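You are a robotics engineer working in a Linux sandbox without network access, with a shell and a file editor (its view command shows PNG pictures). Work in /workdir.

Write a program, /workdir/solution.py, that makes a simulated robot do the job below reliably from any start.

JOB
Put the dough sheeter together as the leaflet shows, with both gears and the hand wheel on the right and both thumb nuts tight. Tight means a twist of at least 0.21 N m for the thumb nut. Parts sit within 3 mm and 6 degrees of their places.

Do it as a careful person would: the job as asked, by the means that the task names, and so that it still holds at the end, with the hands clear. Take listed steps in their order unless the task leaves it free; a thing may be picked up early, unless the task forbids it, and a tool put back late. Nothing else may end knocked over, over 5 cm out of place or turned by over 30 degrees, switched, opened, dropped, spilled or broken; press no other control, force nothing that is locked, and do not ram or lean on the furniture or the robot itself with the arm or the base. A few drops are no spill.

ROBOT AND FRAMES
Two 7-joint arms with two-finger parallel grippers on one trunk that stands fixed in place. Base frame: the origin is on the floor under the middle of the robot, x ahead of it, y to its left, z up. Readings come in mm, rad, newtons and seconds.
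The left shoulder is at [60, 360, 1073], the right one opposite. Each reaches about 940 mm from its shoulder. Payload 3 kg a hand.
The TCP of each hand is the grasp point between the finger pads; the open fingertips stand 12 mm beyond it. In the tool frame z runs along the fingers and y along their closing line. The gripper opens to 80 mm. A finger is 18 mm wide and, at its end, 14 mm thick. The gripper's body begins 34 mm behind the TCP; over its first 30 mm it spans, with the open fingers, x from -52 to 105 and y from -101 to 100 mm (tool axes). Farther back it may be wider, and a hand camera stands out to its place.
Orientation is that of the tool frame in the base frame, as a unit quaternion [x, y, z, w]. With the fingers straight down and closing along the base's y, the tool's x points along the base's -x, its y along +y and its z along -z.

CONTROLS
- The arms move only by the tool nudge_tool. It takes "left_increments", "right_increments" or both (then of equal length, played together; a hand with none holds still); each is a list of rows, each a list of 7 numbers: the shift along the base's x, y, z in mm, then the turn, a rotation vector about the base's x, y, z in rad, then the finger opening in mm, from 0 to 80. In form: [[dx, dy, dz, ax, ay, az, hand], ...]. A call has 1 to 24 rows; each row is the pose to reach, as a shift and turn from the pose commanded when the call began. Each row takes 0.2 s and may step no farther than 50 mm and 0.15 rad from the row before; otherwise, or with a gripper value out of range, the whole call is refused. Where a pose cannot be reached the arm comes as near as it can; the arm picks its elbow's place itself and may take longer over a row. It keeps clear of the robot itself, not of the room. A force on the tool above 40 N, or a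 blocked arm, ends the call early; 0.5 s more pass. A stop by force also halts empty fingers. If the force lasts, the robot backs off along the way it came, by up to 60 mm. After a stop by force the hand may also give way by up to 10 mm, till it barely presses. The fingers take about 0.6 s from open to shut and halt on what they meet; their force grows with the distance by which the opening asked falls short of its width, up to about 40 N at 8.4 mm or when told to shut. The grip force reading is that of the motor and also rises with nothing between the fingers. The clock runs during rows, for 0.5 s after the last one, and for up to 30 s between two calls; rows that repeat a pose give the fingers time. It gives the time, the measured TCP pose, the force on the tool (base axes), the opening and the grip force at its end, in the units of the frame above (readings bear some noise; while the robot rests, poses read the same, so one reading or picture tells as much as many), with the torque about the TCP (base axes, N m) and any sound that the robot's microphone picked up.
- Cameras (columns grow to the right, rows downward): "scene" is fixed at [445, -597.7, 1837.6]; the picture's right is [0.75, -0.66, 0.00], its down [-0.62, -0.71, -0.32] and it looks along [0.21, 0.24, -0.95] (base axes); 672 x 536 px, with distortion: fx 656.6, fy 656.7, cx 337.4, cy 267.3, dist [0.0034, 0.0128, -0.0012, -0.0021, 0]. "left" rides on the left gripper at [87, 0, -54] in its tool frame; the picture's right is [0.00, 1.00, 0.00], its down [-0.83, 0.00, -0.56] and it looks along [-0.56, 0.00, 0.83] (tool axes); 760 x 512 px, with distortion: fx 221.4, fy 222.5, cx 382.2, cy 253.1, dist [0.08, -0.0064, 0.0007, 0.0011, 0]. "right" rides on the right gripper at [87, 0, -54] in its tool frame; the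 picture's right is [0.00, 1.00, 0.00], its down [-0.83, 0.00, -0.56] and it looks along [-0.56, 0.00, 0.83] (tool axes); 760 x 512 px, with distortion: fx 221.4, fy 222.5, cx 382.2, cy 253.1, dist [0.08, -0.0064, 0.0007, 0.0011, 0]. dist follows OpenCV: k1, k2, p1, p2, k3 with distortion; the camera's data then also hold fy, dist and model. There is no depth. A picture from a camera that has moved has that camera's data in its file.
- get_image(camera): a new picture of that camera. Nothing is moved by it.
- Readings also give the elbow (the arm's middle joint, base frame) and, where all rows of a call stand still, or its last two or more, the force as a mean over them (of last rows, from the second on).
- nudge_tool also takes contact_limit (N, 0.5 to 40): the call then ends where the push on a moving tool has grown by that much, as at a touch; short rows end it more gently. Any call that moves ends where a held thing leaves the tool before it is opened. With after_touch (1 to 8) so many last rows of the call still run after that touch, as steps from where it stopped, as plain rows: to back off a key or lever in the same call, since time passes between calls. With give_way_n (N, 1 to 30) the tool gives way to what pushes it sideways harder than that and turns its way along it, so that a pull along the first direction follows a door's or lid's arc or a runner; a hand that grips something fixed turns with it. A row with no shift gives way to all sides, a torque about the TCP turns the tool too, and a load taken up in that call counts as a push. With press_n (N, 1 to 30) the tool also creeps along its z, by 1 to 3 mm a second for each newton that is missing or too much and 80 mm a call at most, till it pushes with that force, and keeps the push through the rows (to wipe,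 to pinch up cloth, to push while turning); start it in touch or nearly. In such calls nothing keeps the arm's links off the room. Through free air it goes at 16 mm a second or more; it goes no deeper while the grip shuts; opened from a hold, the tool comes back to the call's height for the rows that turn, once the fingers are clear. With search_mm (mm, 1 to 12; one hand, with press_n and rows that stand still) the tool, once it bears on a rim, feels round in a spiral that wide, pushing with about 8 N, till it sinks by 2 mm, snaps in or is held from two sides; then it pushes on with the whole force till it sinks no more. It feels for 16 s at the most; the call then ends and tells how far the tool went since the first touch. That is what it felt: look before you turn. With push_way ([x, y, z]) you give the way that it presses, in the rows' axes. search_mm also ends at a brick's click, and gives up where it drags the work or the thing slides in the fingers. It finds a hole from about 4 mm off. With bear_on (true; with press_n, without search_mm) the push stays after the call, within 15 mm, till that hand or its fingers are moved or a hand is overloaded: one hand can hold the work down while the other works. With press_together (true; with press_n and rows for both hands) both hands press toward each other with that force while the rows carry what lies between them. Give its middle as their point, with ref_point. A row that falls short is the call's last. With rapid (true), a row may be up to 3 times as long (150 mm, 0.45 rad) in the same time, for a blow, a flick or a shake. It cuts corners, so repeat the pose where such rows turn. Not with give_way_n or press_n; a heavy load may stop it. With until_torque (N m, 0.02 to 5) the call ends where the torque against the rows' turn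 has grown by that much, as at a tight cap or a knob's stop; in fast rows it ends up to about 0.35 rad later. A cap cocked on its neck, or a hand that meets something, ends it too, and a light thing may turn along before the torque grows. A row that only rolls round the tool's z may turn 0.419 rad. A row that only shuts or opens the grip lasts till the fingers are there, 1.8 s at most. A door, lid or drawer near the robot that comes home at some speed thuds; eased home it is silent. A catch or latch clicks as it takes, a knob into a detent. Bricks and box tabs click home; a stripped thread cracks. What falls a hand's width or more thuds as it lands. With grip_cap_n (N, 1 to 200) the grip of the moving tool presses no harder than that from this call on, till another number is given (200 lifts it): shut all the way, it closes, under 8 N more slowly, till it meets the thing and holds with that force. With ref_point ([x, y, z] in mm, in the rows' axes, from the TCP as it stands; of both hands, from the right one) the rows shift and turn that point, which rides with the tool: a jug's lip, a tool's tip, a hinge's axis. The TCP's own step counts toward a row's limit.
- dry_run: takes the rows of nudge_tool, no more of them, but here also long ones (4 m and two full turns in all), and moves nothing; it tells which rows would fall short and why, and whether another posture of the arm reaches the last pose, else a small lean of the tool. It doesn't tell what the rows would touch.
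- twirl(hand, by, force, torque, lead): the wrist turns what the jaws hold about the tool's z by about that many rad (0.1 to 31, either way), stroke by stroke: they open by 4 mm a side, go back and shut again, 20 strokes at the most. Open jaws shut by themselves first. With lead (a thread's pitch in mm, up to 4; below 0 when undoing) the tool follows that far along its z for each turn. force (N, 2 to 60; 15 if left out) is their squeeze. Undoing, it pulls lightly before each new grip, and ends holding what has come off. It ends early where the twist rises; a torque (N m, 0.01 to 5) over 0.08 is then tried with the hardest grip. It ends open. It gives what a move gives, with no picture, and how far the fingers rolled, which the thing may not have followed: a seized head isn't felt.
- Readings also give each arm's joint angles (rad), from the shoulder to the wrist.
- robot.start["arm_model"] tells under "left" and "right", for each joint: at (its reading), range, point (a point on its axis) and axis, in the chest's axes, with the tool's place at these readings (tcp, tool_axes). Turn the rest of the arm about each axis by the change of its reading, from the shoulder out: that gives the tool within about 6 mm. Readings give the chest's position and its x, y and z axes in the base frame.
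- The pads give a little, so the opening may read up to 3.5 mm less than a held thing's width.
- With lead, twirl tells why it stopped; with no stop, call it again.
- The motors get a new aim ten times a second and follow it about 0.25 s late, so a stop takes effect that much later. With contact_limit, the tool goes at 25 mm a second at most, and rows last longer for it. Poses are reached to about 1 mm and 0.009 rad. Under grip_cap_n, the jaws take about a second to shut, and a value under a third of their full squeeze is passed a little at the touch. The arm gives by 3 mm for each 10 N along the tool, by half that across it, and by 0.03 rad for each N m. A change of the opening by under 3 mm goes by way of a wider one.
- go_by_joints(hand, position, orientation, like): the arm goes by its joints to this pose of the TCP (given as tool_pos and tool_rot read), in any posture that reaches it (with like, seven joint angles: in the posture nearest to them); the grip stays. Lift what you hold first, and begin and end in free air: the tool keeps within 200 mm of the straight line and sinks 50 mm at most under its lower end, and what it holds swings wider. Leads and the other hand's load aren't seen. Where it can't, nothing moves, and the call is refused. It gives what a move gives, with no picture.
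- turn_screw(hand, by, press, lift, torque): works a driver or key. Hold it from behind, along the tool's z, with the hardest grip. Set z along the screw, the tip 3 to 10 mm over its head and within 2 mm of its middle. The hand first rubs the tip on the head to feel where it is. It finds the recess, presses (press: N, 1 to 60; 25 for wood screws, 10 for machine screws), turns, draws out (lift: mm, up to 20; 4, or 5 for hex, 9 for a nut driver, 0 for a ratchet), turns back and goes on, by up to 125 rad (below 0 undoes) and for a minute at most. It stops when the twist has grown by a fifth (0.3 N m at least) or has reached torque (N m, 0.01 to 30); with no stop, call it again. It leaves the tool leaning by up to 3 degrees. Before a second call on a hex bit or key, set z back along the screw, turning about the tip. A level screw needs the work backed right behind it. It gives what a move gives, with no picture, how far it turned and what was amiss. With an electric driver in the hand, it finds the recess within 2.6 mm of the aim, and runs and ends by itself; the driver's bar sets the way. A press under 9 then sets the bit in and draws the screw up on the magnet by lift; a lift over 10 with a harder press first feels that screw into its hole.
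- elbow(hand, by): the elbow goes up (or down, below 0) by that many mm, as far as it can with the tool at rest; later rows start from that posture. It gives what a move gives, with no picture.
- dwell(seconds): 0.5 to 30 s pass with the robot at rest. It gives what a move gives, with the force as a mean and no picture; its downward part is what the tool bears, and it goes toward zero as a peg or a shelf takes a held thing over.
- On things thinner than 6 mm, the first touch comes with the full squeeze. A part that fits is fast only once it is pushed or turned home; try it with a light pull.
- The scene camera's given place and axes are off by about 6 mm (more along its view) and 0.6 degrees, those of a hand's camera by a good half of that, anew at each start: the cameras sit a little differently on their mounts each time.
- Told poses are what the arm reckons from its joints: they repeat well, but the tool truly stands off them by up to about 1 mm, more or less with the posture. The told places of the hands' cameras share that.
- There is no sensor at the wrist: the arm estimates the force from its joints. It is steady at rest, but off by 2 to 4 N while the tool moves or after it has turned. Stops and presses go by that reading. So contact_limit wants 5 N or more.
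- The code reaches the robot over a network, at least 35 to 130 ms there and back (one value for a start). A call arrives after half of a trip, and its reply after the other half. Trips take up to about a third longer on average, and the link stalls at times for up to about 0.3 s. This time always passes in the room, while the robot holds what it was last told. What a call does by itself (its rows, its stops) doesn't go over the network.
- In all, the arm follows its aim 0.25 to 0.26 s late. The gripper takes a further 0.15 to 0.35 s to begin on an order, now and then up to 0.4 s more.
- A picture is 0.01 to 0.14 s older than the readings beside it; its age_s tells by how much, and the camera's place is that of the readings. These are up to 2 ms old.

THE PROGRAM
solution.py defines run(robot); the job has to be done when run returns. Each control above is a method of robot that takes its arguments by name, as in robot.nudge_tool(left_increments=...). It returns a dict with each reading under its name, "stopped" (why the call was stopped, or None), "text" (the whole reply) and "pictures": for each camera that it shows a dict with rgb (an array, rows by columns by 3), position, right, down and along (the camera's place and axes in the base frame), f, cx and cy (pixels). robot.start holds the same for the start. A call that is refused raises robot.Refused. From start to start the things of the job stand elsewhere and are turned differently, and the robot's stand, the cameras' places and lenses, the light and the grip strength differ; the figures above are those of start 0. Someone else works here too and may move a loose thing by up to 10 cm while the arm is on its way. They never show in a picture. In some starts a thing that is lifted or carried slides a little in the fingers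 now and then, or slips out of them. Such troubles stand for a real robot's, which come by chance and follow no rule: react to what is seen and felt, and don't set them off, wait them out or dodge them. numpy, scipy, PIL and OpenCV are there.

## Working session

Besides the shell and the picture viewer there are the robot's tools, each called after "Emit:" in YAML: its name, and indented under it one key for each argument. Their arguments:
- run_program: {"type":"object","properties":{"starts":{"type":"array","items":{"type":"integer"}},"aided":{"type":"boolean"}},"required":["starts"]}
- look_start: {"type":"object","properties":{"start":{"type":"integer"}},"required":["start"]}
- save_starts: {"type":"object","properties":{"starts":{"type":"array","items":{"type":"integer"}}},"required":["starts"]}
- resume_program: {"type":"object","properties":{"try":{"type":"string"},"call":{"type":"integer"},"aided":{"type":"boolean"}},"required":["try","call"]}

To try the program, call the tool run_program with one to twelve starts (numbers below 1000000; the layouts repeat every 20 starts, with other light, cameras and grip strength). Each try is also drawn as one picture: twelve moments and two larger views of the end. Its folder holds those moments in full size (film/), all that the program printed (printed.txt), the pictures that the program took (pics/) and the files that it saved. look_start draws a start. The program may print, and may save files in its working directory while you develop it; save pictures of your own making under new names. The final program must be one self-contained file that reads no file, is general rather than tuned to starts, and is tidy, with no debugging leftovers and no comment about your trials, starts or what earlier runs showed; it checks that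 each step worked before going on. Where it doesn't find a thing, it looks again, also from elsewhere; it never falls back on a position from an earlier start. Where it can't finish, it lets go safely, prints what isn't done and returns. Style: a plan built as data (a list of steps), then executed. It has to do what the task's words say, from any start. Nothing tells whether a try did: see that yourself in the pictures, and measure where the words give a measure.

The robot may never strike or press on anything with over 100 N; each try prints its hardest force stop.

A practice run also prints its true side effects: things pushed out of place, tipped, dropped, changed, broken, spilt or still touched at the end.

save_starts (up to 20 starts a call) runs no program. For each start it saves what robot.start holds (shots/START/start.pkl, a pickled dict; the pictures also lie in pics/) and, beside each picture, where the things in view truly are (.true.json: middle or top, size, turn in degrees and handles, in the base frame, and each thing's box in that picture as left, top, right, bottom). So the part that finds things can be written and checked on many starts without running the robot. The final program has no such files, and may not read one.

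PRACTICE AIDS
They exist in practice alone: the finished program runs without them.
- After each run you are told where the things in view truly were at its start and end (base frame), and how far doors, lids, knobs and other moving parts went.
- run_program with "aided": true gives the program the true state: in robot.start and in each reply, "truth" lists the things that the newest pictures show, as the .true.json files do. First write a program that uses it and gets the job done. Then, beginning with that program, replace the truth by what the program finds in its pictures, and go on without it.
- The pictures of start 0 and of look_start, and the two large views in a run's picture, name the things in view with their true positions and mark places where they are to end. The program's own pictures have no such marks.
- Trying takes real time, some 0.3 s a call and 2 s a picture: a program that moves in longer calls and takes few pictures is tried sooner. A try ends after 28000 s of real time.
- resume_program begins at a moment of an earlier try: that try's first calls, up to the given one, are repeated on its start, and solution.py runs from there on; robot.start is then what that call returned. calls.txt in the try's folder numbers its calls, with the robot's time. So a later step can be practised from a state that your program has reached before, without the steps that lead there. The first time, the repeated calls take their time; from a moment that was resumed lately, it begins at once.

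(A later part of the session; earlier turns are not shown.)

```bash
cd /workdir && cat src/70_job.py
```

```text
# ---------------------------------------------------------------- the work

HOVER, ARM_GIVE = 50, 18
SURE, CLEAR = 0.55, 0.65  # scores of a fit
ATTEMPTS, CLOSE_LOOKS = 12, 28  # the most for one step
THREAD, NUT_GRIP, FIRM_TWIST, LEAST_TWIST = 7.5, 24, 0.35, 0.23
SEATED, STUCK, UNSEEN = "seated", "stuck", "unseen"
ROUND_THE_FRAME = [(150, 30, 0), (0, 120, 0), (-140, 30, 0), (0, -115, 0)]
SEARCH_ORDER = [(WHEEL_ROLLER,), (PLAIN_ROLLER, PLATE, TRAY), (BAR,), (BRASS, WHITE, BLACK, NUT)]


class Job:
    """What is known of the room, what is still to do, and the skills that do it."""

    def __init__(self, robot):
        self.arms = [Arm(robot, "left"), Arm(robot, "right")]
        shots = robot.start["pictures"]
        self.first_pictures = [Picture(shots["scene"])] + [Picture(shots[arm.side], arm.opening) for arm in self.arms]
        self.room = Room(self.arms, find_table(self.first_pictures))
        self.troubles = (Trouble, robot.Refused)
        self.to_do, self.fitted = list(PLAN), {}
        self.frame = self.home = self.sighted = self.handled = self.release = None
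        self.sure, self.close_looks = SURE, 0

    def loose(self):
        return [thing for thing in self.room.all(*HANDLING) if thing not in self.fitted.values()]

    def missing(self):
        """The shapes of the parts that are known neither on the frame nor on the table."""
        shapes = Counter(step.shape for step in PLAN) - Counter(thing.shape for thing in self.room.things)
        return list(shapes.elements())

    def nearest_arms(self, thing):
        return sorted(self.arms, key=lambda arm: gap(arm.aim, thing.pose)[0])

    # ---- looking

    def look_from(self, arm, tool):
        self.room.bring(arm, tool)
        if arm.grip < 80:
            arm.set_grip(80)
        return arm.look()

    def overview(self, aside=0):
        """Pictures of the whole table from high up, by arm."""
        table = self.room.table
        stations = [shift(max(table.front, 180) + x, table.right + y + aside, 1090) @ DOWN @ turn("y", lean)
                    @ shift(*-MOUNT[:3, 3]) for y in (190, 420, 660, 890) for x, lean in ((110, 20), (230, 0))]
        return {arm: [self.look_from(arm, tool) for tool in stations
                      if tool[1, 3] * arm.linkage.shoulder[1] >= 0 and self.room.reaches(arm, tool)]
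                for arm in self.arms}

    def circle_frame(self, arm):
        """Pictures of the frame and what lies round it, from four sides."""
        toward = unit((self.frame.pose[:3, 3] - arm.linkage.shoulder) * (1, 1, 0))
        pictures = []
        for yaw, aside in ((-80, 50), (0, -50), (85, 50), (170, -50)):
            facing = np.degrees(np.arctan2(toward[1], toward[0])) - yaw * np.sign(arm.linkage.shoulder[1])
            for short in (0, 40, -40, 80, 120, 160):
                spot = apply(self.frame.pose, (aside, 0, STUD_TOP + 40)) - short * toward
                tool = shift(*spot) @ turn("z", facing) @ DOWN
                if self.room.reaches(arm, tool) and self.room.space(hand(tool, 80)) >= AMPLE:
                    pictures.append(self.look_from(arm, tool))
                    break
        return pictures

    def circle(self, spot):
        """Close pictures of a spot on the table from all sides."""
        heights = (60, 90, 140, 200)[0 if set(self.missing()) <= set(SMALL) else 2:]
        pictures = []
        for arm in sorted(self.arms, key=lambda arm: length(spot - arm.linkage.shoulder)):
            for yaw in range(-150, 180, 60) if len(pictures) < 4 else ():
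                tools = (shift(*spot[:2], TABLE_Z + z) @ turn("z", yaw) @ DOWN @ shift(x)
                         for z in heights for x in (25, -20, 70))
                tool = next((tool for tool in tools
                             if self.room.space(hand(tool, 80)) > 8 and self.room.reaches(arm, tool)), None)
                if tool is not None:
                    pictures.append(self.look_from(arm, tool))
        return pictures

    def find_fixtures(self, pictures, known):
        """Starts the room afresh with the known things, the frame, the leaflet and the bag."""
        chart = Chart(pictures, self.room.table, [])
        things = known or chart.find([FRAME], [], 0.3)
        if not things:
            raise Trouble("the frame is nowhere to be seen")
        for shape in (LEAFLET, BAG):
            things += chart.find([shape], things, 0.25)
        self.frame, self.room.things = things[0], things

    def find_parts(self, pictures, fallen):
        """Finds the missing parts, and looks closer wherever there is doubt."""
        room, known, circled = self.room, list(self.room.things), []

        def fresh(spots):
            return [spot for spot in spots if all(length((spot - other)[:2]) > 35 for other in circled)]

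        while True:
            room.things = list(known)
            chart = Chart(pictures, room.table, room.others(*room.all(REST)))
            for shapes in SEARCH_ORDER:
                room.things += chart.find([shape for shape in self.missing() if shape in shapes], room.things,
                                          fallen=fallen)
                if not room.all(REST) and PLAIN_ROLLER in shapes:
                    room.things += chart.find_rest(room.things)
            found = [part for part in room.others(*known) if part.shape in SMALL]
            spots = fresh(part.centre() for part in found if part.score < (0.9 if fallen else CLEAR))
            if not spots and (self.missing() or fallen and any(part.score < CLEAR for part in found)):
                spots = (fresh([self.handled.centre()] if self.handled else [])
                         or fresh(apply(self.frame.pose, ROUND_THE_FRAME)))
            if not spots or len(circled) > 7:
                return
            circled += spots
            self.close_looks += len(spots)
            pictures = sum(map(self.circle, spots), pictures)

    def get_bearings(self, aside):
        """Finds the table and all that is on it, and learns how the hands' cameras sit."""
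        views = self.overview(aside)
        self.room.set_table(find_table(self.first_pictures + sum(views.values(), [])))
        self.find_fixtures(sum(views.values(), []), [])
        for arm in reversed(self.arms):
            around = self.circle_frame(arm)
            if around:
                arm.camera_offset, self.frame.pose = calibrate(self.frame, around)
            views[arm] += around
            for picture in views[arm]:
                picture.correct(arm.camera_offset)
        self.find_fixtures(sum(views.values(), []), [self.frame])
        self.find_parts(sum(views.values(), []), fallen=False)
        self.home = self.frame.pose

    def take_stock(self, aside):
        """Looks over the table again. The part handled last, and any that has gone, is sought afresh."""
        pictures = sum(self.overview(aside).values(), [])
        chart = Chart(pictures, self.room.table, [])
        seen = chart.confirm(self.frame, list(self.fitted.values()))
        self.move_frame(seen if seen.score > SURE else by_score([seen] + chart.find([FRAME], [], 0.3))[0])
        for part in self.loose():
            others = self.room.others(part)
            seen = fit_standing(part, chart.best_views(part, others), others, 5, min(part.shape.yaw_doubt, 10))
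            part.pose, part.score = seen.pose, seen.score
            if part is self.handled or part.score < CLEAR or part.is_propped():
                self.room.things.remove(part)
        self.find_parts(pictures, fallen=True)

    def move_frame(self, seen):
        for thing in self.fitted.values():
            thing.pose = seen.pose @ inverse(self.frame.pose) @ thing.pose
        self.frame.pose, self.frame.score = seen.pose, seen.score

    def refit_frame(self, arm, picture):
        """Follows the frame if it has shifted, and notes how it stands to the hand just now."""
        tops = {step: part for step, part in self.fitted.items()
                if step.shape in (PLAIN_ROLLER, BAR, NUT) and step not in self.to_do}
        whole = Thing(copy.deepcopy(FRAME), self.frame.pose)
        for step in tops:
            whole.shape.attach(step.shape, step.place)
        blockers = self.room.others(self.frame, *tops.values()) + ([arm.load.moved(picture.tool)] if arm.load else [])
        stayed = refine(whole, [picture], blockers, shift(*whole.centre()), spans(0.7, 0.7, about_z=0.15))
        shifted = fit_standing(whole, [picture], blockers, 6, 3)
        seen = shifted if shifted.score > stayed.score + 0.08 else stayed
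        if seen.score < self.sure - (0.08 if len(tops) > 2 else 0):
            raise Trouble("the frame is not where it was")
        self.move_frame(seen)
        self.sighted = refine(seen, [picture], blockers, shift(*picture.eye), spans(1, 1, 0.5, 0.1, 0.1, 0.3)).pose

    def refit_part(self, part, picture, distance, angle):
        """Follows a loose part, as long as it is within so many mm and degrees of where it was."""
        seen = fit_standing(part, [picture], self.room.others(part), distance, min(part.shape.yaw_doubt, angle))
        if seen.score < self.sure or np.greater(gap(part.pose, seen.pose), (1.5 * distance, angle)).any():
            raise Trouble(f"the {part.shape.name} is not where it was")
        part.pose, part.score = seen.pose, seen.score

    def refit_load(self, arm, picture):
        arm.load = fit_held(arm.load.moved(picture.tool), picture, self.room.things).moved(inverse(picture.tool))

    def inspect(self, part):
        """Looks at a fitted part from one side and, failing that, from others. Returns what that shows."""
        arm, verdict = self.nearest_arms(part)[0], UNSEEN
        above = raised(arm.aim, None)
        if length((above[:3, 3] - part.centre())[:2]) > 100:
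            above = raised(shift(*part.centre()) @ DOWN, None)
        outward = self.frame.pose[:3, 0] * np.sign(apply(inverse(self.frame.pose), above[:3, 3])[0])
        for aside in (70, -60, 0) if part.shape in SMALL else (0, -50, 50):
            tool = shift(*aside * outward) @ above
            if self.room.reaches(arm, tool) and self.room.space(hand(tool, 80)) > 10:
                pictures, others = [self.look_from(arm, tool)], self.room.others(part)
                part.score = fit_standing(part, pictures, others, 2, 2).score
                if fit_raised(part, pictures, others).score > max(CLEAR, part.score + 0.1):
                    verdict = STUCK
                elif part.score > (CLEAR + 0.15 if verdict is STUCK else SURE - 0.1):
                    return SEATED
        return verdict

    def check(self, step):
        """Makes sure that the step's part is in its place."""
        verdict = self.inspect(self.fitted[step])
        if verdict is STUCK:
            self.take_back(step)
            raise Trouble("it has stuck short of its place")
        if verdict is UNSEEN:
            part = self.fitted.pop(step)
            self.room.things.remove(part)
            self.take_stock(0)
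            if step.shape not in self.missing() and min(thing.score for thing in self.room.all(step.shape)) > SURE:
                raise Trouble("it has fallen out of its place")
            self.fitted[step] = part
            self.room.things.append(part)
            print(f"The {step.name} was felt to go in, but the pictures do not show it clearly.")

    # ---- handling

    def straddle(self, move):
        """Brings the open fingers round the part."""
        arm, part, grasp = move.arm, move.part, move.grasp
        self.handled = part
        self.refit_part(part, self.look_from(arm, shift(z=HOVER) @ part.pose @ grasp.pose),
                        8 + part.shape.radius / 20, 20)
        arm.grip = grasp.width + PICK_PLAY
        tool = part.pose @ grasp.pose
        arm.follow(straight(arm.aim, shift(z=HOVER - 5) @ tool) + [shift(z=HOVER - 5) @ tool] * 2)
        if arm.feel(tool) and gap(arm.pose, tool)[0] > 3:
            self.room.snags.append(tool)
            raise Trouble("the hand met something on its way down")

    def tip_flat(self, move):
        """Strokes a bar that stands on its edge over onto its face."""
        self.straddle(move)
        ends = [move.arm.aim @ shift(y=side * 22) for side in BOTH]
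        move.arm.feel(max(ends, key=lambda tool: self.room.space(hand(tool, move.arm.opening), move.part)))
        self.withdraw(move.arm)
        self.take_stock(0)

    def pick(self, move):
        """Takes hold of the part. Returns whether it lies in the fingers as planned."""
        arm, part, grasp = move.arm, move.part, move.grasp
        self.straddle(move)
        if part.is_upright():
            self.refit_part(part, arm.look(), 3 + part.shape.radius / 40, 8)
        arm.set_grip(0)
        as_planned = abs(arm.opening - grasp.width) < 3.5
        if arm.opening < 0.5 or not as_planned and (move.slide is not None or part.shape not in SMALL):
            raise Trouble(f"the {part.shape.name} has moved between the fingers")
        self.room.things.remove(part)
        arm.load, arm.source = Thing(part.shape, inverse(grasp.pose)), part.pose
        return as_planned

    def let_go(self, arm, part):
        """Opens the fingers and leaves the held part as given."""
        arm.load, self.handled = None, part
        self.room.things.append(part)
        arm.set_grip(arm.opening + RELEASE_PLAY)

    def withdraw(self, arm):
        """Lifts the hand out from among things; where it snags, a little to one side."""
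        for x, y in ((0, 0), (0, 0), (3, 0), (-6, 0), (3, 3), (0, -6)):
            if not arm.feel(arm.aim @ shift(x, y), shift(z=30) @ arm.aim @ shift(x, y), limit=10):
                break
        arm.go(raised(arm.aim, arm.load))

    def set_down(self, arm, pose):
        self.room.travel(arm, shift(z=HOVER) @ pose @ inverse(arm.load.pose))
        self.refit_load(arm, arm.look())
        tool = pose @ inverse(arm.load.pose)
        deepest = max(-1, TABLE_Z + 2.5 - lowest(gripper(tool, arm.opening)))
        arm.feel(*[shift(z=deepest + z) @ tool for z in (HOVER - 10, 5, 4, 3, 2, 1, 0)])
        if arm.pose[2, 3] > tool[2, 3] + 8:
            raise Trouble(f"the {arm.load.shape.name} met something above the table")
        self.let_go(arm, Thing(arm.load.shape, pose))
        self.withdraw(arm)

    def relay(self, move):
        """Moves a part to another spot on the table."""
        as_planned = self.pick(move)
        self.set_down(move.arm, move.goal)
        if not as_planned or move.part.is_propped() or self.handled.lie() is not move.part.lie():
            self.take_stock(0)

    def slide_frame(self, distance):
        """Draws the frame to its left by one of its posts."""
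        frame = self.frame
        for arm, grasp in itertools.product(self.nearest_arms(frame), POST_GRASPS):
            if all(can_grasp(self.room, arm, frame, frame.pose @ shift(-x), grasp, 3) for x in (0, distance)):
                self.refit_frame(arm, self.look_from(arm, shift(z=HOVER) @ frame.pose @ grasp.pose))
                post = frame.pose @ grasp.pose
                arm.set_grip(grasp.width + PICK_PLAY)
                arm.feel(post)
                arm.set_grip(0)
                for pull in range(0, distance + ARM_GIVE, 3):
                    tools = [frame.pose @ shift(-pull - x) @ grasp.pose for x in (1, 2, 3, 3)]
                    if gap(arm.pose, post)[0] > distance or arm.follow(tools):
                        break
                arm.go(arm.pose)
                self.move_frame(Thing(FRAME, shift(*(arm.pose - post)[:2, 3]) @ frame.pose))
                arm.set_grip(grasp.width + PICK_PLAY)
                self.withdraw(arm)
                self.take_stock(0)
                return

    def tool_for(self, move, height):
        return self.sighted @ shift(z=height) @ move.goal @ inverse(move.arm.load.pose)

    def height(self, move):
        """How far the held part is above its place."""
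        return (move.arm.pose - self.tool_for(move, 0))[2, 3]

    def line_up(self, move, height, ahead=np.eye(4)):
        """Brings the held part to that height over its place, by eye."""
        arm = move.arm
        for _ in range(3):
            if arm.feel(ahead @ self.tool_for(move, height)):
                raise Trouble("it met something above its place")
            picture = arm.look()
            self.refit_load(arm, picture)
            slid, tilted = gap(arm.load.pose, inverse(move.grasp.pose))
            if arm.load.score < self.sure - 0.15 or slid > 10 or tilted > 10:
                raise Trouble("it has slid in the fingers")
            self.refit_frame(arm, picture)
            if max(gap(arm.aim, ahead @ self.tool_for(move, height))) < 3:
                break

    def lower(self, move, start):
        """Lowers the held part from that height. Returns whether it went in."""
        arm, depth = move.arm, THREAD if move.part.shape is NUT else move.slide
        enough = 7 if move.part.shape is TRAY else depth + 2.5
        arm.feel(self.tool_for(move, start - 4), self.tool_for(move, depth - 1))
        for groping in ({}, {"search_mm": 4}):
            if self.height(move) > enough and move.part.shape is not TRAY:
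                arm.follow([arm.aim] * 3, press_n=8, push_way=[0, 0, -1], **groping)
        if self.height(move) > enough:
            arm.go(shift(z=start - self.height(move)) @ arm.aim)
        return self.height(move) <= enough

    def insert(self, move):
        arm, handling = move.arm, HANDLING[move.part.shape]
        ahead = shift(*-handling.ahead * self.frame.pose[:3, 1])
        self.sighted = self.frame.pose
        self.room.travel(arm, ahead @ self.tool_for(move, handling.looks[0] + 25))
        for height in handling.looks[:-1]:
            self.line_up(move, height, ahead)
        try:
            for _ in range(3):
                self.line_up(move, handling.looks[-1])
                if self.lower(move, handling.looks[-1]):
                    return
            raise Trouble("it does not go in")
        except Trouble:
            arm.feel(ahead @ arm.aim)
            raise

    def grip_nut(self, step):
        """Closes a hand on the nut that sits on its stud, centred by eye. Returns the arm."""
        def tool(arm):
            return shift(*apply(self.sighted, step.place)) @ shift(z=NUT_GRIP) @ turn("z", heading(arm.aim)) @ DOWN

        self.sighted = self.frame.pose
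        arm = max(self.nearest_arms(self.fitted[step]), key=lambda arm: self.room.reaches(arm, tool(arm)))
        arm.set_grip(50)
        if gap(arm.aim, tool(arm))[0] > 15:
            self.room.bring(arm, shift(z=30) @ tool(arm))
        arm.feel(shift(z=5) @ arm.aim)
        self.refit_frame(arm, arm.look())
        if arm.feel(tool(arm)) and gap(arm.pose, tool(arm))[0] > 3:
            raise Trouble("the hand met something beside the stud")
        arm.set_grip(0)
        if arm.opening < 20:
            self.room.things.remove(self.fitted.pop(step))
            raise Trouble("it is no longer on its stud")
        return arm

    def tighten(self, step):
        """Runs the nut down till it is felt to be tight; where the fingers slip on it, by wringing."""
        arm = self.grip_nut(step)
        tight = arm.twirl(2 * np.pi * (THREAD / THREAD_PITCH + 1), FIRM_TWIST)
        for _ in range(3):
            if not tight:
                arm.wring()
                tight = arm.twirl(3, LEAST_TWIST)
        arm.roll(-arm.roll_angle())
        if not tight:
            print(f"The {step.name} is turned as hard as the fingers can, but {LEAST_TWIST} N m were not felt.")

    def fit(self, move, step):
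        self.pick(move)
        self.insert(move)
        self.fitted[step] = Thing(step.shape, self.frame.pose @ move.goal)
        self.release = move.arm, move.arm.pose, move.arm.opening, move.arm.load
        self.let_go(move.arm, self.fitted[step])

    def take_back(self, step):
        """Takes hold of the part fitted last just where it was let go, unless it has slid on from there."""
        arm, tool, width, load = self.release
        if step.shape is not NUT:
            self.room.bring(arm, shift(z=HOVER) @ tool)
            arm.set_grip(width + RELEASE_PLAY + 3)
            arm.feel(tool)
            arm.set_grip(0)
            if abs(arm.opening - width) < 2:
                self.room.things.remove(self.fitted.pop(step))
                arm.load = load

    # ---- carrying out the plan

    def put_back(self, arm):
        """Sets the held part on the table or, where there is no way to, on what is under it."""
        for pose in itertools.islice(resting_places(self.room, arm), 6):
            with contextlib.suppress(*self.troubles):
                if arm.load:
                    self.set_down(arm, pose)
        if arm.load:
            arm.feel(shift(z=TABLE_Z - lowest([arm.load.moved(arm.aim)])) @ arm.aim)
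            self.let_go(arm, arm.load.moved(arm.aim))
            self.withdraw(arm)

    def free_hands(self):
        """Sets down what is held and lifts the hands clear."""
        for arm in self.arms:
            if not arm.load:
                arm.set_grip(max(arm.grip, arm.opening + RELEASE_PLAY))
            self.withdraw(arm)
            if arm.load:
                self.put_back(arm)

    def bring_in(self, step):
        """Gets the step's part to its place, setting it or others down on the way where that is needed."""
        for _ in range(2):
            lack = lack_of_room(self.room, step)
            if lack and gap(self.home, self.frame.pose)[0] + lack < 36:
                self.slide_frame(lack)
        for _ in range(10):
            move = clearing_move(self.room, step, self.loose()) or next_move(self.room, step, self.loose())
            if move.slide is not None:
                return self.fit(move, step)
            if move.goal is None:
                self.tip_flat(move)
            else:
                self.relay(move)
        raise Trouble("it cannot be brought within reach of its place")

    def attempt(self, step):
        if step not in self.fitted:
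            self.bring_in(step)
        if step.shape is NUT:
            self.tighten(step)
        self.withdraw(self.nearest_arms(self.fitted[step])[0])
        self.check(step)

    def carry_out(self, step):
        """Does one step; after a trouble, takes stock and tries again."""
        self.close_looks = 0
        for failures in range(ATTEMPTS):
            self.sure, aside = SURE - 0.02 * min(failures, 8), (0, 0, 70, -70, 35)[failures % 5]
            try:
                if failures:
                    self.free_hands()
                if self.home is None:
                    self.get_bearings(aside)
                elif failures:
                    self.take_stock(aside)
                self.attempt(step)
                return True
            except self.troubles as trouble:
                print(f"{step.name}: {trouble}")
            if self.close_looks > CLOSE_LOOKS:
                break
        return False

    def stand_clear(self):
        with contextlib.suppress(*self.troubles):
            self.free_hands()
        for arm in self.arms:
            with contextlib.suppress(*self.troubles):
                self.room.park(arm)


def run(robot):
    job = Job(robot)
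    while job.to_do and job.carry_out(job.to_do[0]):
        job.to_do.pop(0)
    job.stand_clear()
    print("Not done: " + ", ".join(step.name for step in job.to_do) if job.to_do else "All parts are fitted.")
```

```bash
cd /workdir && cat src/10_head.py src/20_shapes.py
```

```text
"""Puts the dough sheeter together as its leaflet shows.

Lengths are in mm. A pose is a 4 x 4 matrix. The frame's own x points to its right (the gear
side) and its y to its back, as seen from the feed plate.
"""
import contextlib
import copy
import functools
import itertools
from collections import Counter, namedtuple

import cv2
import numpy as np
from scipy.spatial import ConvexHull
from scipy.spatial.distance import cdist
from scipy.spatial.transform import Rotation


class Trouble(Exception):
    """A step did not go as it should."""


# ---------------------------------------------------------------- poses

def shift(x=0.0, y=0.0, z=0.0):
    pose = np.eye(4)
    pose[:3, 3] = x, y, z
    return pose


def spin(vector):
    pose = np.eye(4)
    pose[:3, :3] = cv2.Rodrigues(np.array(vector, float))[0]
    return pose


def turn(axis, degrees):
    return spin(np.eye(3)["xyz".index(axis)] * np.radians(degrees))


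def inverse(pose):
    back = np.eye(4)
    back[:3, :3] = pose[:3, :3].T
    back[:3, 3] = -pose[:3, 3] @ pose[:3, :3]
    return back


def apply(pose, points):
    return np.asarray(points, float) @ pose[:3, :3].T + pose[:3, 3]


def step_between(start, end):
    """Shift and rotation vector, in base axes, that lead from one pose to the other."""
    rotation = Rotation.from_matrix(end[:3, :3] @ start[:3, :3].T)
    return np.concatenate([end[:3, 3] - start[:3, 3], rotation.as_rotvec()])


def stepped(pose, step):
    moved = spin(step[3:]) @ pose
    moved[:3, 3] = pose[:3, 3] + step[:3]
    return moved


def length(vectors):
    return np.sqrt(np.einsum("...i,...i", vectors, vectors))


def unit(vectors):
    return vectors / (length(vectors)[..., None] + 1e-12)


def gap(start, end):
    """Distance (mm) and angle (degrees) between two poses."""
    step = step_between(start, end)
    return length(step[:3]), np.degrees(length(step[3:]))


def heading(tool):
    """By how many degrees a hand that points down is turned about the vertical."""
    return np.degrees(np.arctan2(-tool[0, 1], tool[1, 1]))


DOWN = turn("y", 180)


# ---------------------------------------------------------------- shapes

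class Shape:
    """A rigid thing: convex solids that hide and collide, and the edges that a camera sees.

    Its lies are its poses on the table, the first being the right way up. Its twins are the turns
    after which it serves just as well. Its floor is the height at which a fallen part may lie on it.
    """

    def __init__(self, name, tint, spacing):
        self.name, self.tint, self.spacing = name, tint, spacing
        self.solids, self.rods = [], []
        self.points, self.tangents, self.skin = (np.zeros((0, 3)),) * 3
        self.lies, self.perches, self.floor = [np.eye(4)], [], None
        self.yaws, self.yaw_doubt, self.place_doubt = range(0, 180, 12), 10, 5
        self.twins = [np.eye(4), turn("z", 180)]

    def solid(self, corners, tint=None):
        corners = np.array(corners, float)
        planes = np.unique(ConvexHull(corners).equations.round(4), axis=0)
        self.solids.append((corners, planes, tint or self.tint))
        self.claim(corners)

    def claim(self, corners):
        """Adds a convex body to the skin: the points by which gaps are measured."""
        pitch, skin = 1.5 * self.spacing, [corners]
        for a, b, c in corners[ConvexHull(corners).simplices]:
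            shares = np.linspace(0, 1, int(max(length(b - a), length(c - b)) / pitch) + 2)
            u, v = (grid.reshape(-1, 1) for grid in np.meshgrid(shares, shares))
            skin.append(a + u * (b - a + v * (c - b)))
        skin = np.concatenate(skin)
        spread = np.unique((skin / pitch).round(), axis=0, return_index=True)[1]
        self.skin = np.concatenate([self.skin, corners, [corners.mean(0)], skin[spread]])
        self.middle = (self.skin.min(0) + self.skin.max(0)) / 2
        self.half = self.skin.max(0) - self.middle
        self.radius = length(self.skin - self.middle).max()

    def shares(self, extent):
        count = max(1, int(extent / self.spacing))
        return (np.arange(count)[:, None] + 0.5) / count

    def edge(self, points, tangents):
        self.points = np.concatenate([self.points, points])
        self.tangents = np.concatenate([self.tangents, np.broadcast_to(tangents, points.shape)])

    def path(self, *corners):
        corners = np.array(corners, float)
        for a, b in zip(corners, corners[1:]):
            self.edge(a + self.shares(length(b - a)) * (b - a), unit(b - a))

    def ring(self, centre, axis, radius, first=0, sweep=360):
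        u, v = np.roll(np.eye(3), -axis, 0)[1:]
        arc = np.radians(sweep) * max(radius, 4 * self.spacing)
        angles = np.radians(first + sweep * self.shares(arc))
        cos, sin = np.cos(angles), np.sin(angles)
        self.edge(centre + radius * (cos * u + sin * v), cos * v - sin * u)

    def block(self, xs, ys, zs):
        self.solid(list(itertools.product(xs, ys, zs)))

    def box(self, xs, ys, zs):
        self.block(xs, ys, zs)
        rim = [(xs[i], ys[j]) for i, j in ((0, 0), (1, 0), (1, 1), (0, 1), (0, 0))]
        for z in zs:
            self.path(*[(x, y, z) for x, y in rim])
        for x, y in rim[1:]:
            self.path((x, y, zs[0]), (x, y, zs[1]))

    def rod(self, foot, axis, extent, radius, rims=(0, 1), tint=None):
        along, u, v = np.roll(np.eye(3), -axis, 0)
        ends = np.array([foot, foot + along * extent])
        angles = np.linspace(0, 2 * np.pi, 20, endpoint=False)[:, None]
        self.solid(np.concatenate(ends[:, None] + radius * (np.cos(angles) * u + np.sin(angles) * v)), tint)
        self.rods.append((foot + self.shares(extent) * extent * along, along, radius))
        for end in rims:
            self.ring(ends[end], axis, radius)

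    def may_tumble(self, *turns):
        """Adds the ways in which it may lie after a fall."""
        for rotation in itertools.starmap(turn, turns):
            self.lies.append(shift(z=abs(rotation[2, :3]) @ self.half) @ rotation @ shift(*-self.middle))

    def attach(self, other, place):
        """Takes on the solids and edges of another shape that sits at that place."""
        for corners, _, tint in other.solids:
            self.solid(corners + place, tint)
        self.edge(other.points + place, other.tangents)
        self.rods += [(centres + place, along, radius) for centres, along, radius in other.rods]

    def outline(self, eye):
        """Points and tangents of all edges, with the sides of round parts as the eye sees them."""
        points, tangents = [self.points], [self.tangents]
        for centres, along, radius in self.rods:
            toward = eye - centres[0] - along * ((eye - centres[0]) @ along)
            cos = min(radius / length(toward), 1)
            aside = np.sqrt(1 - cos ** 2) * np.cross(along, unit(toward))
            points += [centres + radius * (cos * unit(toward) + side * aside) for side in BOTH]
            tangents.append(np.tile(along, (2 * len(centres), 1)))
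        return np.concatenate(points), np.concatenate(tangents)

    def hides(self, points, eye, swell=-0.2):
        """Which points lie behind the shape for this eye."""
        hidden = np.zeros(len(points), bool)
        near = length(np.cross(unit(points - eye), self.middle - eye)) < self.radius + 2
        for _, planes, _ in self.solids if near.any() else ():
            start = points[near] @ planes[:, :3].T + planes[:, 3] - swell
            rise = (eye - points[near]) @ planes[:, :3].T + 1e-9
            crossing = -start / rise
            enters = np.where(rise < 0, crossing, 0).max(1, initial=0)
            hidden[near] |= enters < np.where(rise >= 0, crossing, 1).min(1, initial=1)
        return hidden

    def distance(self, points, ample):
        """How near the nearest point comes, up to what is ample; below 0 where it is inside."""
        points = points[(abs(points - self.middle) < self.half + ample).all(1)]
        if not len(points):
            return ample
        return min(ample, *((planes[:, :3] @ points.T + planes[:, 3:]).max(0).min() for _, planes, _ in self.solids))


BOTH, AMPLE = (-1, 1), 20.0
TINTS = RED, YELLOW, PALE, DARK = "red", "yellow", "pale", "dark"
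WALL_X, SLOT_Y, STUD_Y, PIN_Y, FEED_Y = 90, 35, 7, 63, -45
BASE_TOP, SLOT_FOOT, FEED_TOP, POST_TOP, STUD_TOP = 15.5, 49.5, 82.5, 131, 161
CRADLE = 46


def frame_shape():
    shape = Shape("sheeter frame", RED, 4)
    shape.yaws, shape.floor = range(0, 360, 10), BASE_TOP
    shape.box((-112.5, 112.5), (-84.4, 84.4), (0, BASE_TOP))
    for side in BOTH:
        faces = [side * WALL_X - 6.7, side * WALL_X + 6.7]
        for end in BOTH:
            profile = [(SLOT_Y + end * y, z) for y, z in (
                (45.7, BASE_TOP), (41.85, POST_TOP - 0.2), (14.5, POST_TOP - 0.2), (12.75, POST_TOP - 3.5),
                (12.75, SLOT_FOOT), (12.75, BASE_TOP))]
            shape.solid([(x, y, z) for x in faces for y, z in profile])
            for y, z in profile[:5]:
                shape.path(*[(x, y, z) for x in faces])
            for x in faces:
                shape.path((x, SLOT_Y, BASE_TOP), *[(x, y, z) for y, z in profile[:5]], (x, SLOT_Y, SLOT_FOOT))
        shape.block(faces, (SLOT_Y - 14, SLOT_Y + 14), (BASE_TOP, SLOT_FOOT))
        shape.box((side * 45.5, side * 58.5), (-72.3, -17.7), (BASE_TOP, FEED_TOP))
        shape.block((-70, 70), (SLOT_Y + side * 31, SLOT_Y + side * 34), (BASE_TOP, BASE_TOP + 5))
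        shape.rod((side * WALL_X, STUD_Y, POST_TOP), 2, 29.5, 4, (0,), PALE)
        shape.rod((side * WALL_X, PIN_Y, POST_TOP), 2, 10, 4, (0,), PALE)
        shape.rod((side * WALL_X, PIN_Y, POST_TOP + 13), 2, 1, 2.4, (), PALE)
        shape.rod((side * 52, FEED_Y, FEED_TOP), 2, 6, 4, (0,), PALE)
        shape.rod((side * 52, FEED_Y, FEED_TOP + 10.4), 2, 1, 2.1, (), PALE)
    return shape


def bearing_shape(colour, tint, height, seat_below, seat_above):
    shape = Shape(colour + " bearing", tint, 1.6)
    shape.yaw_doubt, seat = 90, 6.35
    shape.block((-11.45, 11.45), (-12, 12), (seat * seat_below, height - seat * seat_above))
    for side in BOTH:
        shape.block((-11.45, 11.45), (side * seat, side * 12), (0, height))
        for z, notched, first in ((0.1, seat_below, 0), (height - 0.2, seat_above, 180)):
            rim = [(0, 12), (7.65, 12), (7.65, 17.85), (11.45, 17.85), (11.45, seat * notched)]
            if notched:
                shape.ring((side * 11.45, 0, z), 0, seat, first, 180)
            for end in BOTH:
                shape.path(*[(side * x, end * y, z) for x, y in rim + [(0, seat)] * notched])
        for end in BOTH:
            shape.block((side * 7.65, side * 11.45), (end * 11, end * 17.85), (0, height))
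            for x, y in rim[1:4]:
                shape.path((side * x, end * y, 0), (side * x, end * y, height))
    shape.may_tumble(("x", 90), ("y", 90))
    if seat_below != seat_above:
        shape.may_tumble(("x", -90), ("y", -90), ("x", 180))
    return shape


def roller_shape(name, with_wheel):
    shape = Shape(name, PALE, 3)
    shape.yaws = range(0, 360, 6)
    shape.twins = [turn("x", roll) for roll in (0, 15, -15)]
    shape.perches = [shift(z=CRADLE)]
    shape.lies = [shift(z=27) @ turn("y", -5.2) if with_wheel else shift(z=20.3)]
    shape.rod((-76.8, 0, 0), 0, 153.6, 20)
    shape.rod((-105, 0, 0), 0, 28.2, 6, (0,))
    shape.rod((76.8, 0, 0), 0, 29, 6, ())
    shape.rod((105.8, 0, 0), 0, 9.4, 20.3, tint=YELLOW)
    if with_wheel:
        shape.rod((122, 0, 0), 0, 9, 37.8, tint=DARK)
        shape.claim(shape.solids[-1][0] + (31, 0, 0))  # wherever the handle may stand
    return shape


def tray_shape():
    shape = Shape("flour tray", PALE, 3)
    shape.floor = 2
    shape.block((-73, 73), (-27, 27), (0, 2))
    for side in BOTH:
        shape.block((side * 73, side * 74.6), (-27, 27), (0, 19.8))
        shape.block((-73, 73), (side * 27, side * 28.6), (0, 19.8))
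        shape.path((side * 74.6, -23, 19.8), (side * 74.6, 23, 19.8))
        shape.path((-69, side * 28.6, 19.8), (69, side * 28.6, 19.8))
    return shape


def bar_shape():
    shape = Shape("cap bar", PALE, 2)
    shape.box((-10.9, 10.9), (-41.9, 41.9), (0, 9.9))
    for end, z in itertools.product(BOTH, (0, 9.9)):
        shape.ring((0, end * 28, z), 2, 4.65)
    shape.may_tumble(("y", 90))
    return shape


def nut_shape():
    shape = Shape("thumb nut", YELLOW, 1.5)
    shape.yaws, shape.yaw_doubt = [0], 1
    shape.twins = [turn("z", yaw) for yaw in range(0, 360, 30)]
    shape.rod((0, 0, 4), 2, 9.8, 14.7)
    shape.rod((0, 0, 0), 2, 4, 8.5, (0,))
    for z in (0, 13.8):
        shape.ring((0, 0, z), 2, 4.65)
    shape.may_tumble(("x", 90), ("x", -90), ("x", 180))
    return shape


def plate_shape():
    shape = Shape("feed plate", PALE, 3)
    shape.yaws, shape.floor = range(0, 180, 6), 3.5
    shape.block((-76, 76), (-52, 52), (0, 3.5))
    for side in BOTH:
        shape.box((side * 73, side * 75.9), (-52, 52), (3.5, 19.9))
        shape.path((-73, side * 52, 3.5), (73, side * 52, 3.5))
        shape.ring((side * 52, 0, 3.5), 2, 4.55)
    return shape


def leaflet_shape():
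    shape = Shape("leaflet", PALE, 8)
    shape.yaws, shape.place_doubt = range(-120, -59, 3), 40
    corners = [(-210, 146, 265), (-210, 0, 1), (210, 0, 1), (210, 146, 265)]
    shape.solid(corners + [(x, y + 3, 0) for x, y, _ in corners])
    shape.path(*corners)
    return shape


def bag_shape():
    shape = Shape("semolina bag", YELLOW, 7)
    shape.box((-48, 48), (-35, 35), (0, 150))
    return shape


def rest_shape():
    shape = Shape("roller rest", YELLOW, 5)
    shape.floor = 10
    for side in BOTH:
        cheek = (side * 85, side * 95)
        shape.block(cheek, (-62, 62), (10, 39))
        shape.box(cheek, (-30, 30), (10, 48))
    shape.box((-100, 100), (-75, 75), (0, 10))
    return shape


def finger_shape():
    """One finger in the tool's axes, with its pad at y = 0."""
    shape = Shape("finger", DARK, 6)
    shape.block((-9, 9), (0, 14), (-6, 12))
    shape.solid([(x, y, z) for x in (-11, 11)
                 for y, z in ((7, -4), (15, -4), (27, -22), (27, -36), (9, -36))])
    return shape


def palm_shape():
    shape = Shape("palm", PALE, 12)
    shape.block((-20, 20), (-102, 102), (-75, -33))
    return shape


def wrist_shape():
    """What lies behind and beside the palm: plug, camera, its strut and the last link."""
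    shape = Shape("wrist", PALE, 12)
    shape.solid([(side * x, end * 102, z) for side in BOTH for end in BOTH for x, z in ((20, -65), (28, -97))])
    shape.block((-53, -20), (-18, 18), (-80, -45.5))
    shape.solid([(x, side * 14, z) for side in BOTH for x, z in ((75, -60), (93, -49), (110, -73), (93, -85))])
    shape.block((20, 85), (-14, 14), (-97, -68))
    shape.rod((0, 0, -260), 2, 163, 46)
    return shape


FRAME, TRAY, BAR, NUT, PLATE = frame_shape(), tray_shape(), bar_shape(), nut_shape(), plate_shape()
BRASS = bearing_shape("brass", YELLOW, 18, False, True)
WHITE = bearing_shape("white", PALE, 41, True, True)
BLACK = bearing_shape("black", DARK, 21, True, False)
WHEEL_ROLLER, PLAIN_ROLLER = roller_shape("wheel roller", True), roller_shape("plain roller", False)
LEAFLET, FINGER, PALM, WRIST = leaflet_shape(), finger_shape(), palm_shape(), wrist_shape()
BAG, REST = bag_shape(), rest_shape()
ROLLERS, SMALL = (WHEEL_ROLLER, PLAIN_ROLLER), (BRASS, WHITE, BLACK, BAR, NUT)


class Thing:
    """A shape at a pose. The score tells how well the pictures bear it out."""

    def __init__(self, shape, pose, score=0.0):
        self.shape, self.pose, self.score = shape, pose, score

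    def skin(self):
        return apply(self.pose, self.shape.skin)

    def hides(self, points, eye, swell):
        back = inverse(self.pose)
        return self.shape.hides(apply(back, points), apply(back, eye), swell)

    def centre(self):
        return apply(self.pose, self.shape.middle)

    def lie(self):
        return max(self.shape.lies, key=lambda lie: lie[2, :3] @ self.pose[2, :3])

    def is_upright(self):
        return self.lie() is self.shape.lies[0]

    def is_propped(self):
        return self.shape not in ROLLERS and self.lie()[2, :3] @ self.pose[2, :3] < 0.99

    def stance(self):
        """How it is set on the table: as it lies, or just as tilted as it is propped."""
        return shift(*-self.centre()[:2], -self.skin()[:, 2].min()) @ self.pose if self.is_propped() else self.lie()

    def moved(self, motion):
        return Thing(self.shape, motion @ self.pose, self.score)

    def distance(self, other):
        """The gap to another thing, up to AMPLE; below 0 where they overlap."""
        if length(self.centre() - other.centre()) > self.shape.radius + other.shape.radius + AMPLE:
            return AMPLE
        return min(one.shape.distance(apply(inverse(one.pose) @ two.pose, two.shape.skin), AMPLE)
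                   for one, two in ((self, other), (other, self)))


def gripper(tool, opening):
    fingers = [Thing(FINGER, tool @ turn("z", yaw) @ shift(y=opening / 2)) for yaw in (0, 180)]
    return fingers + [Thing(PALM, tool)]
```

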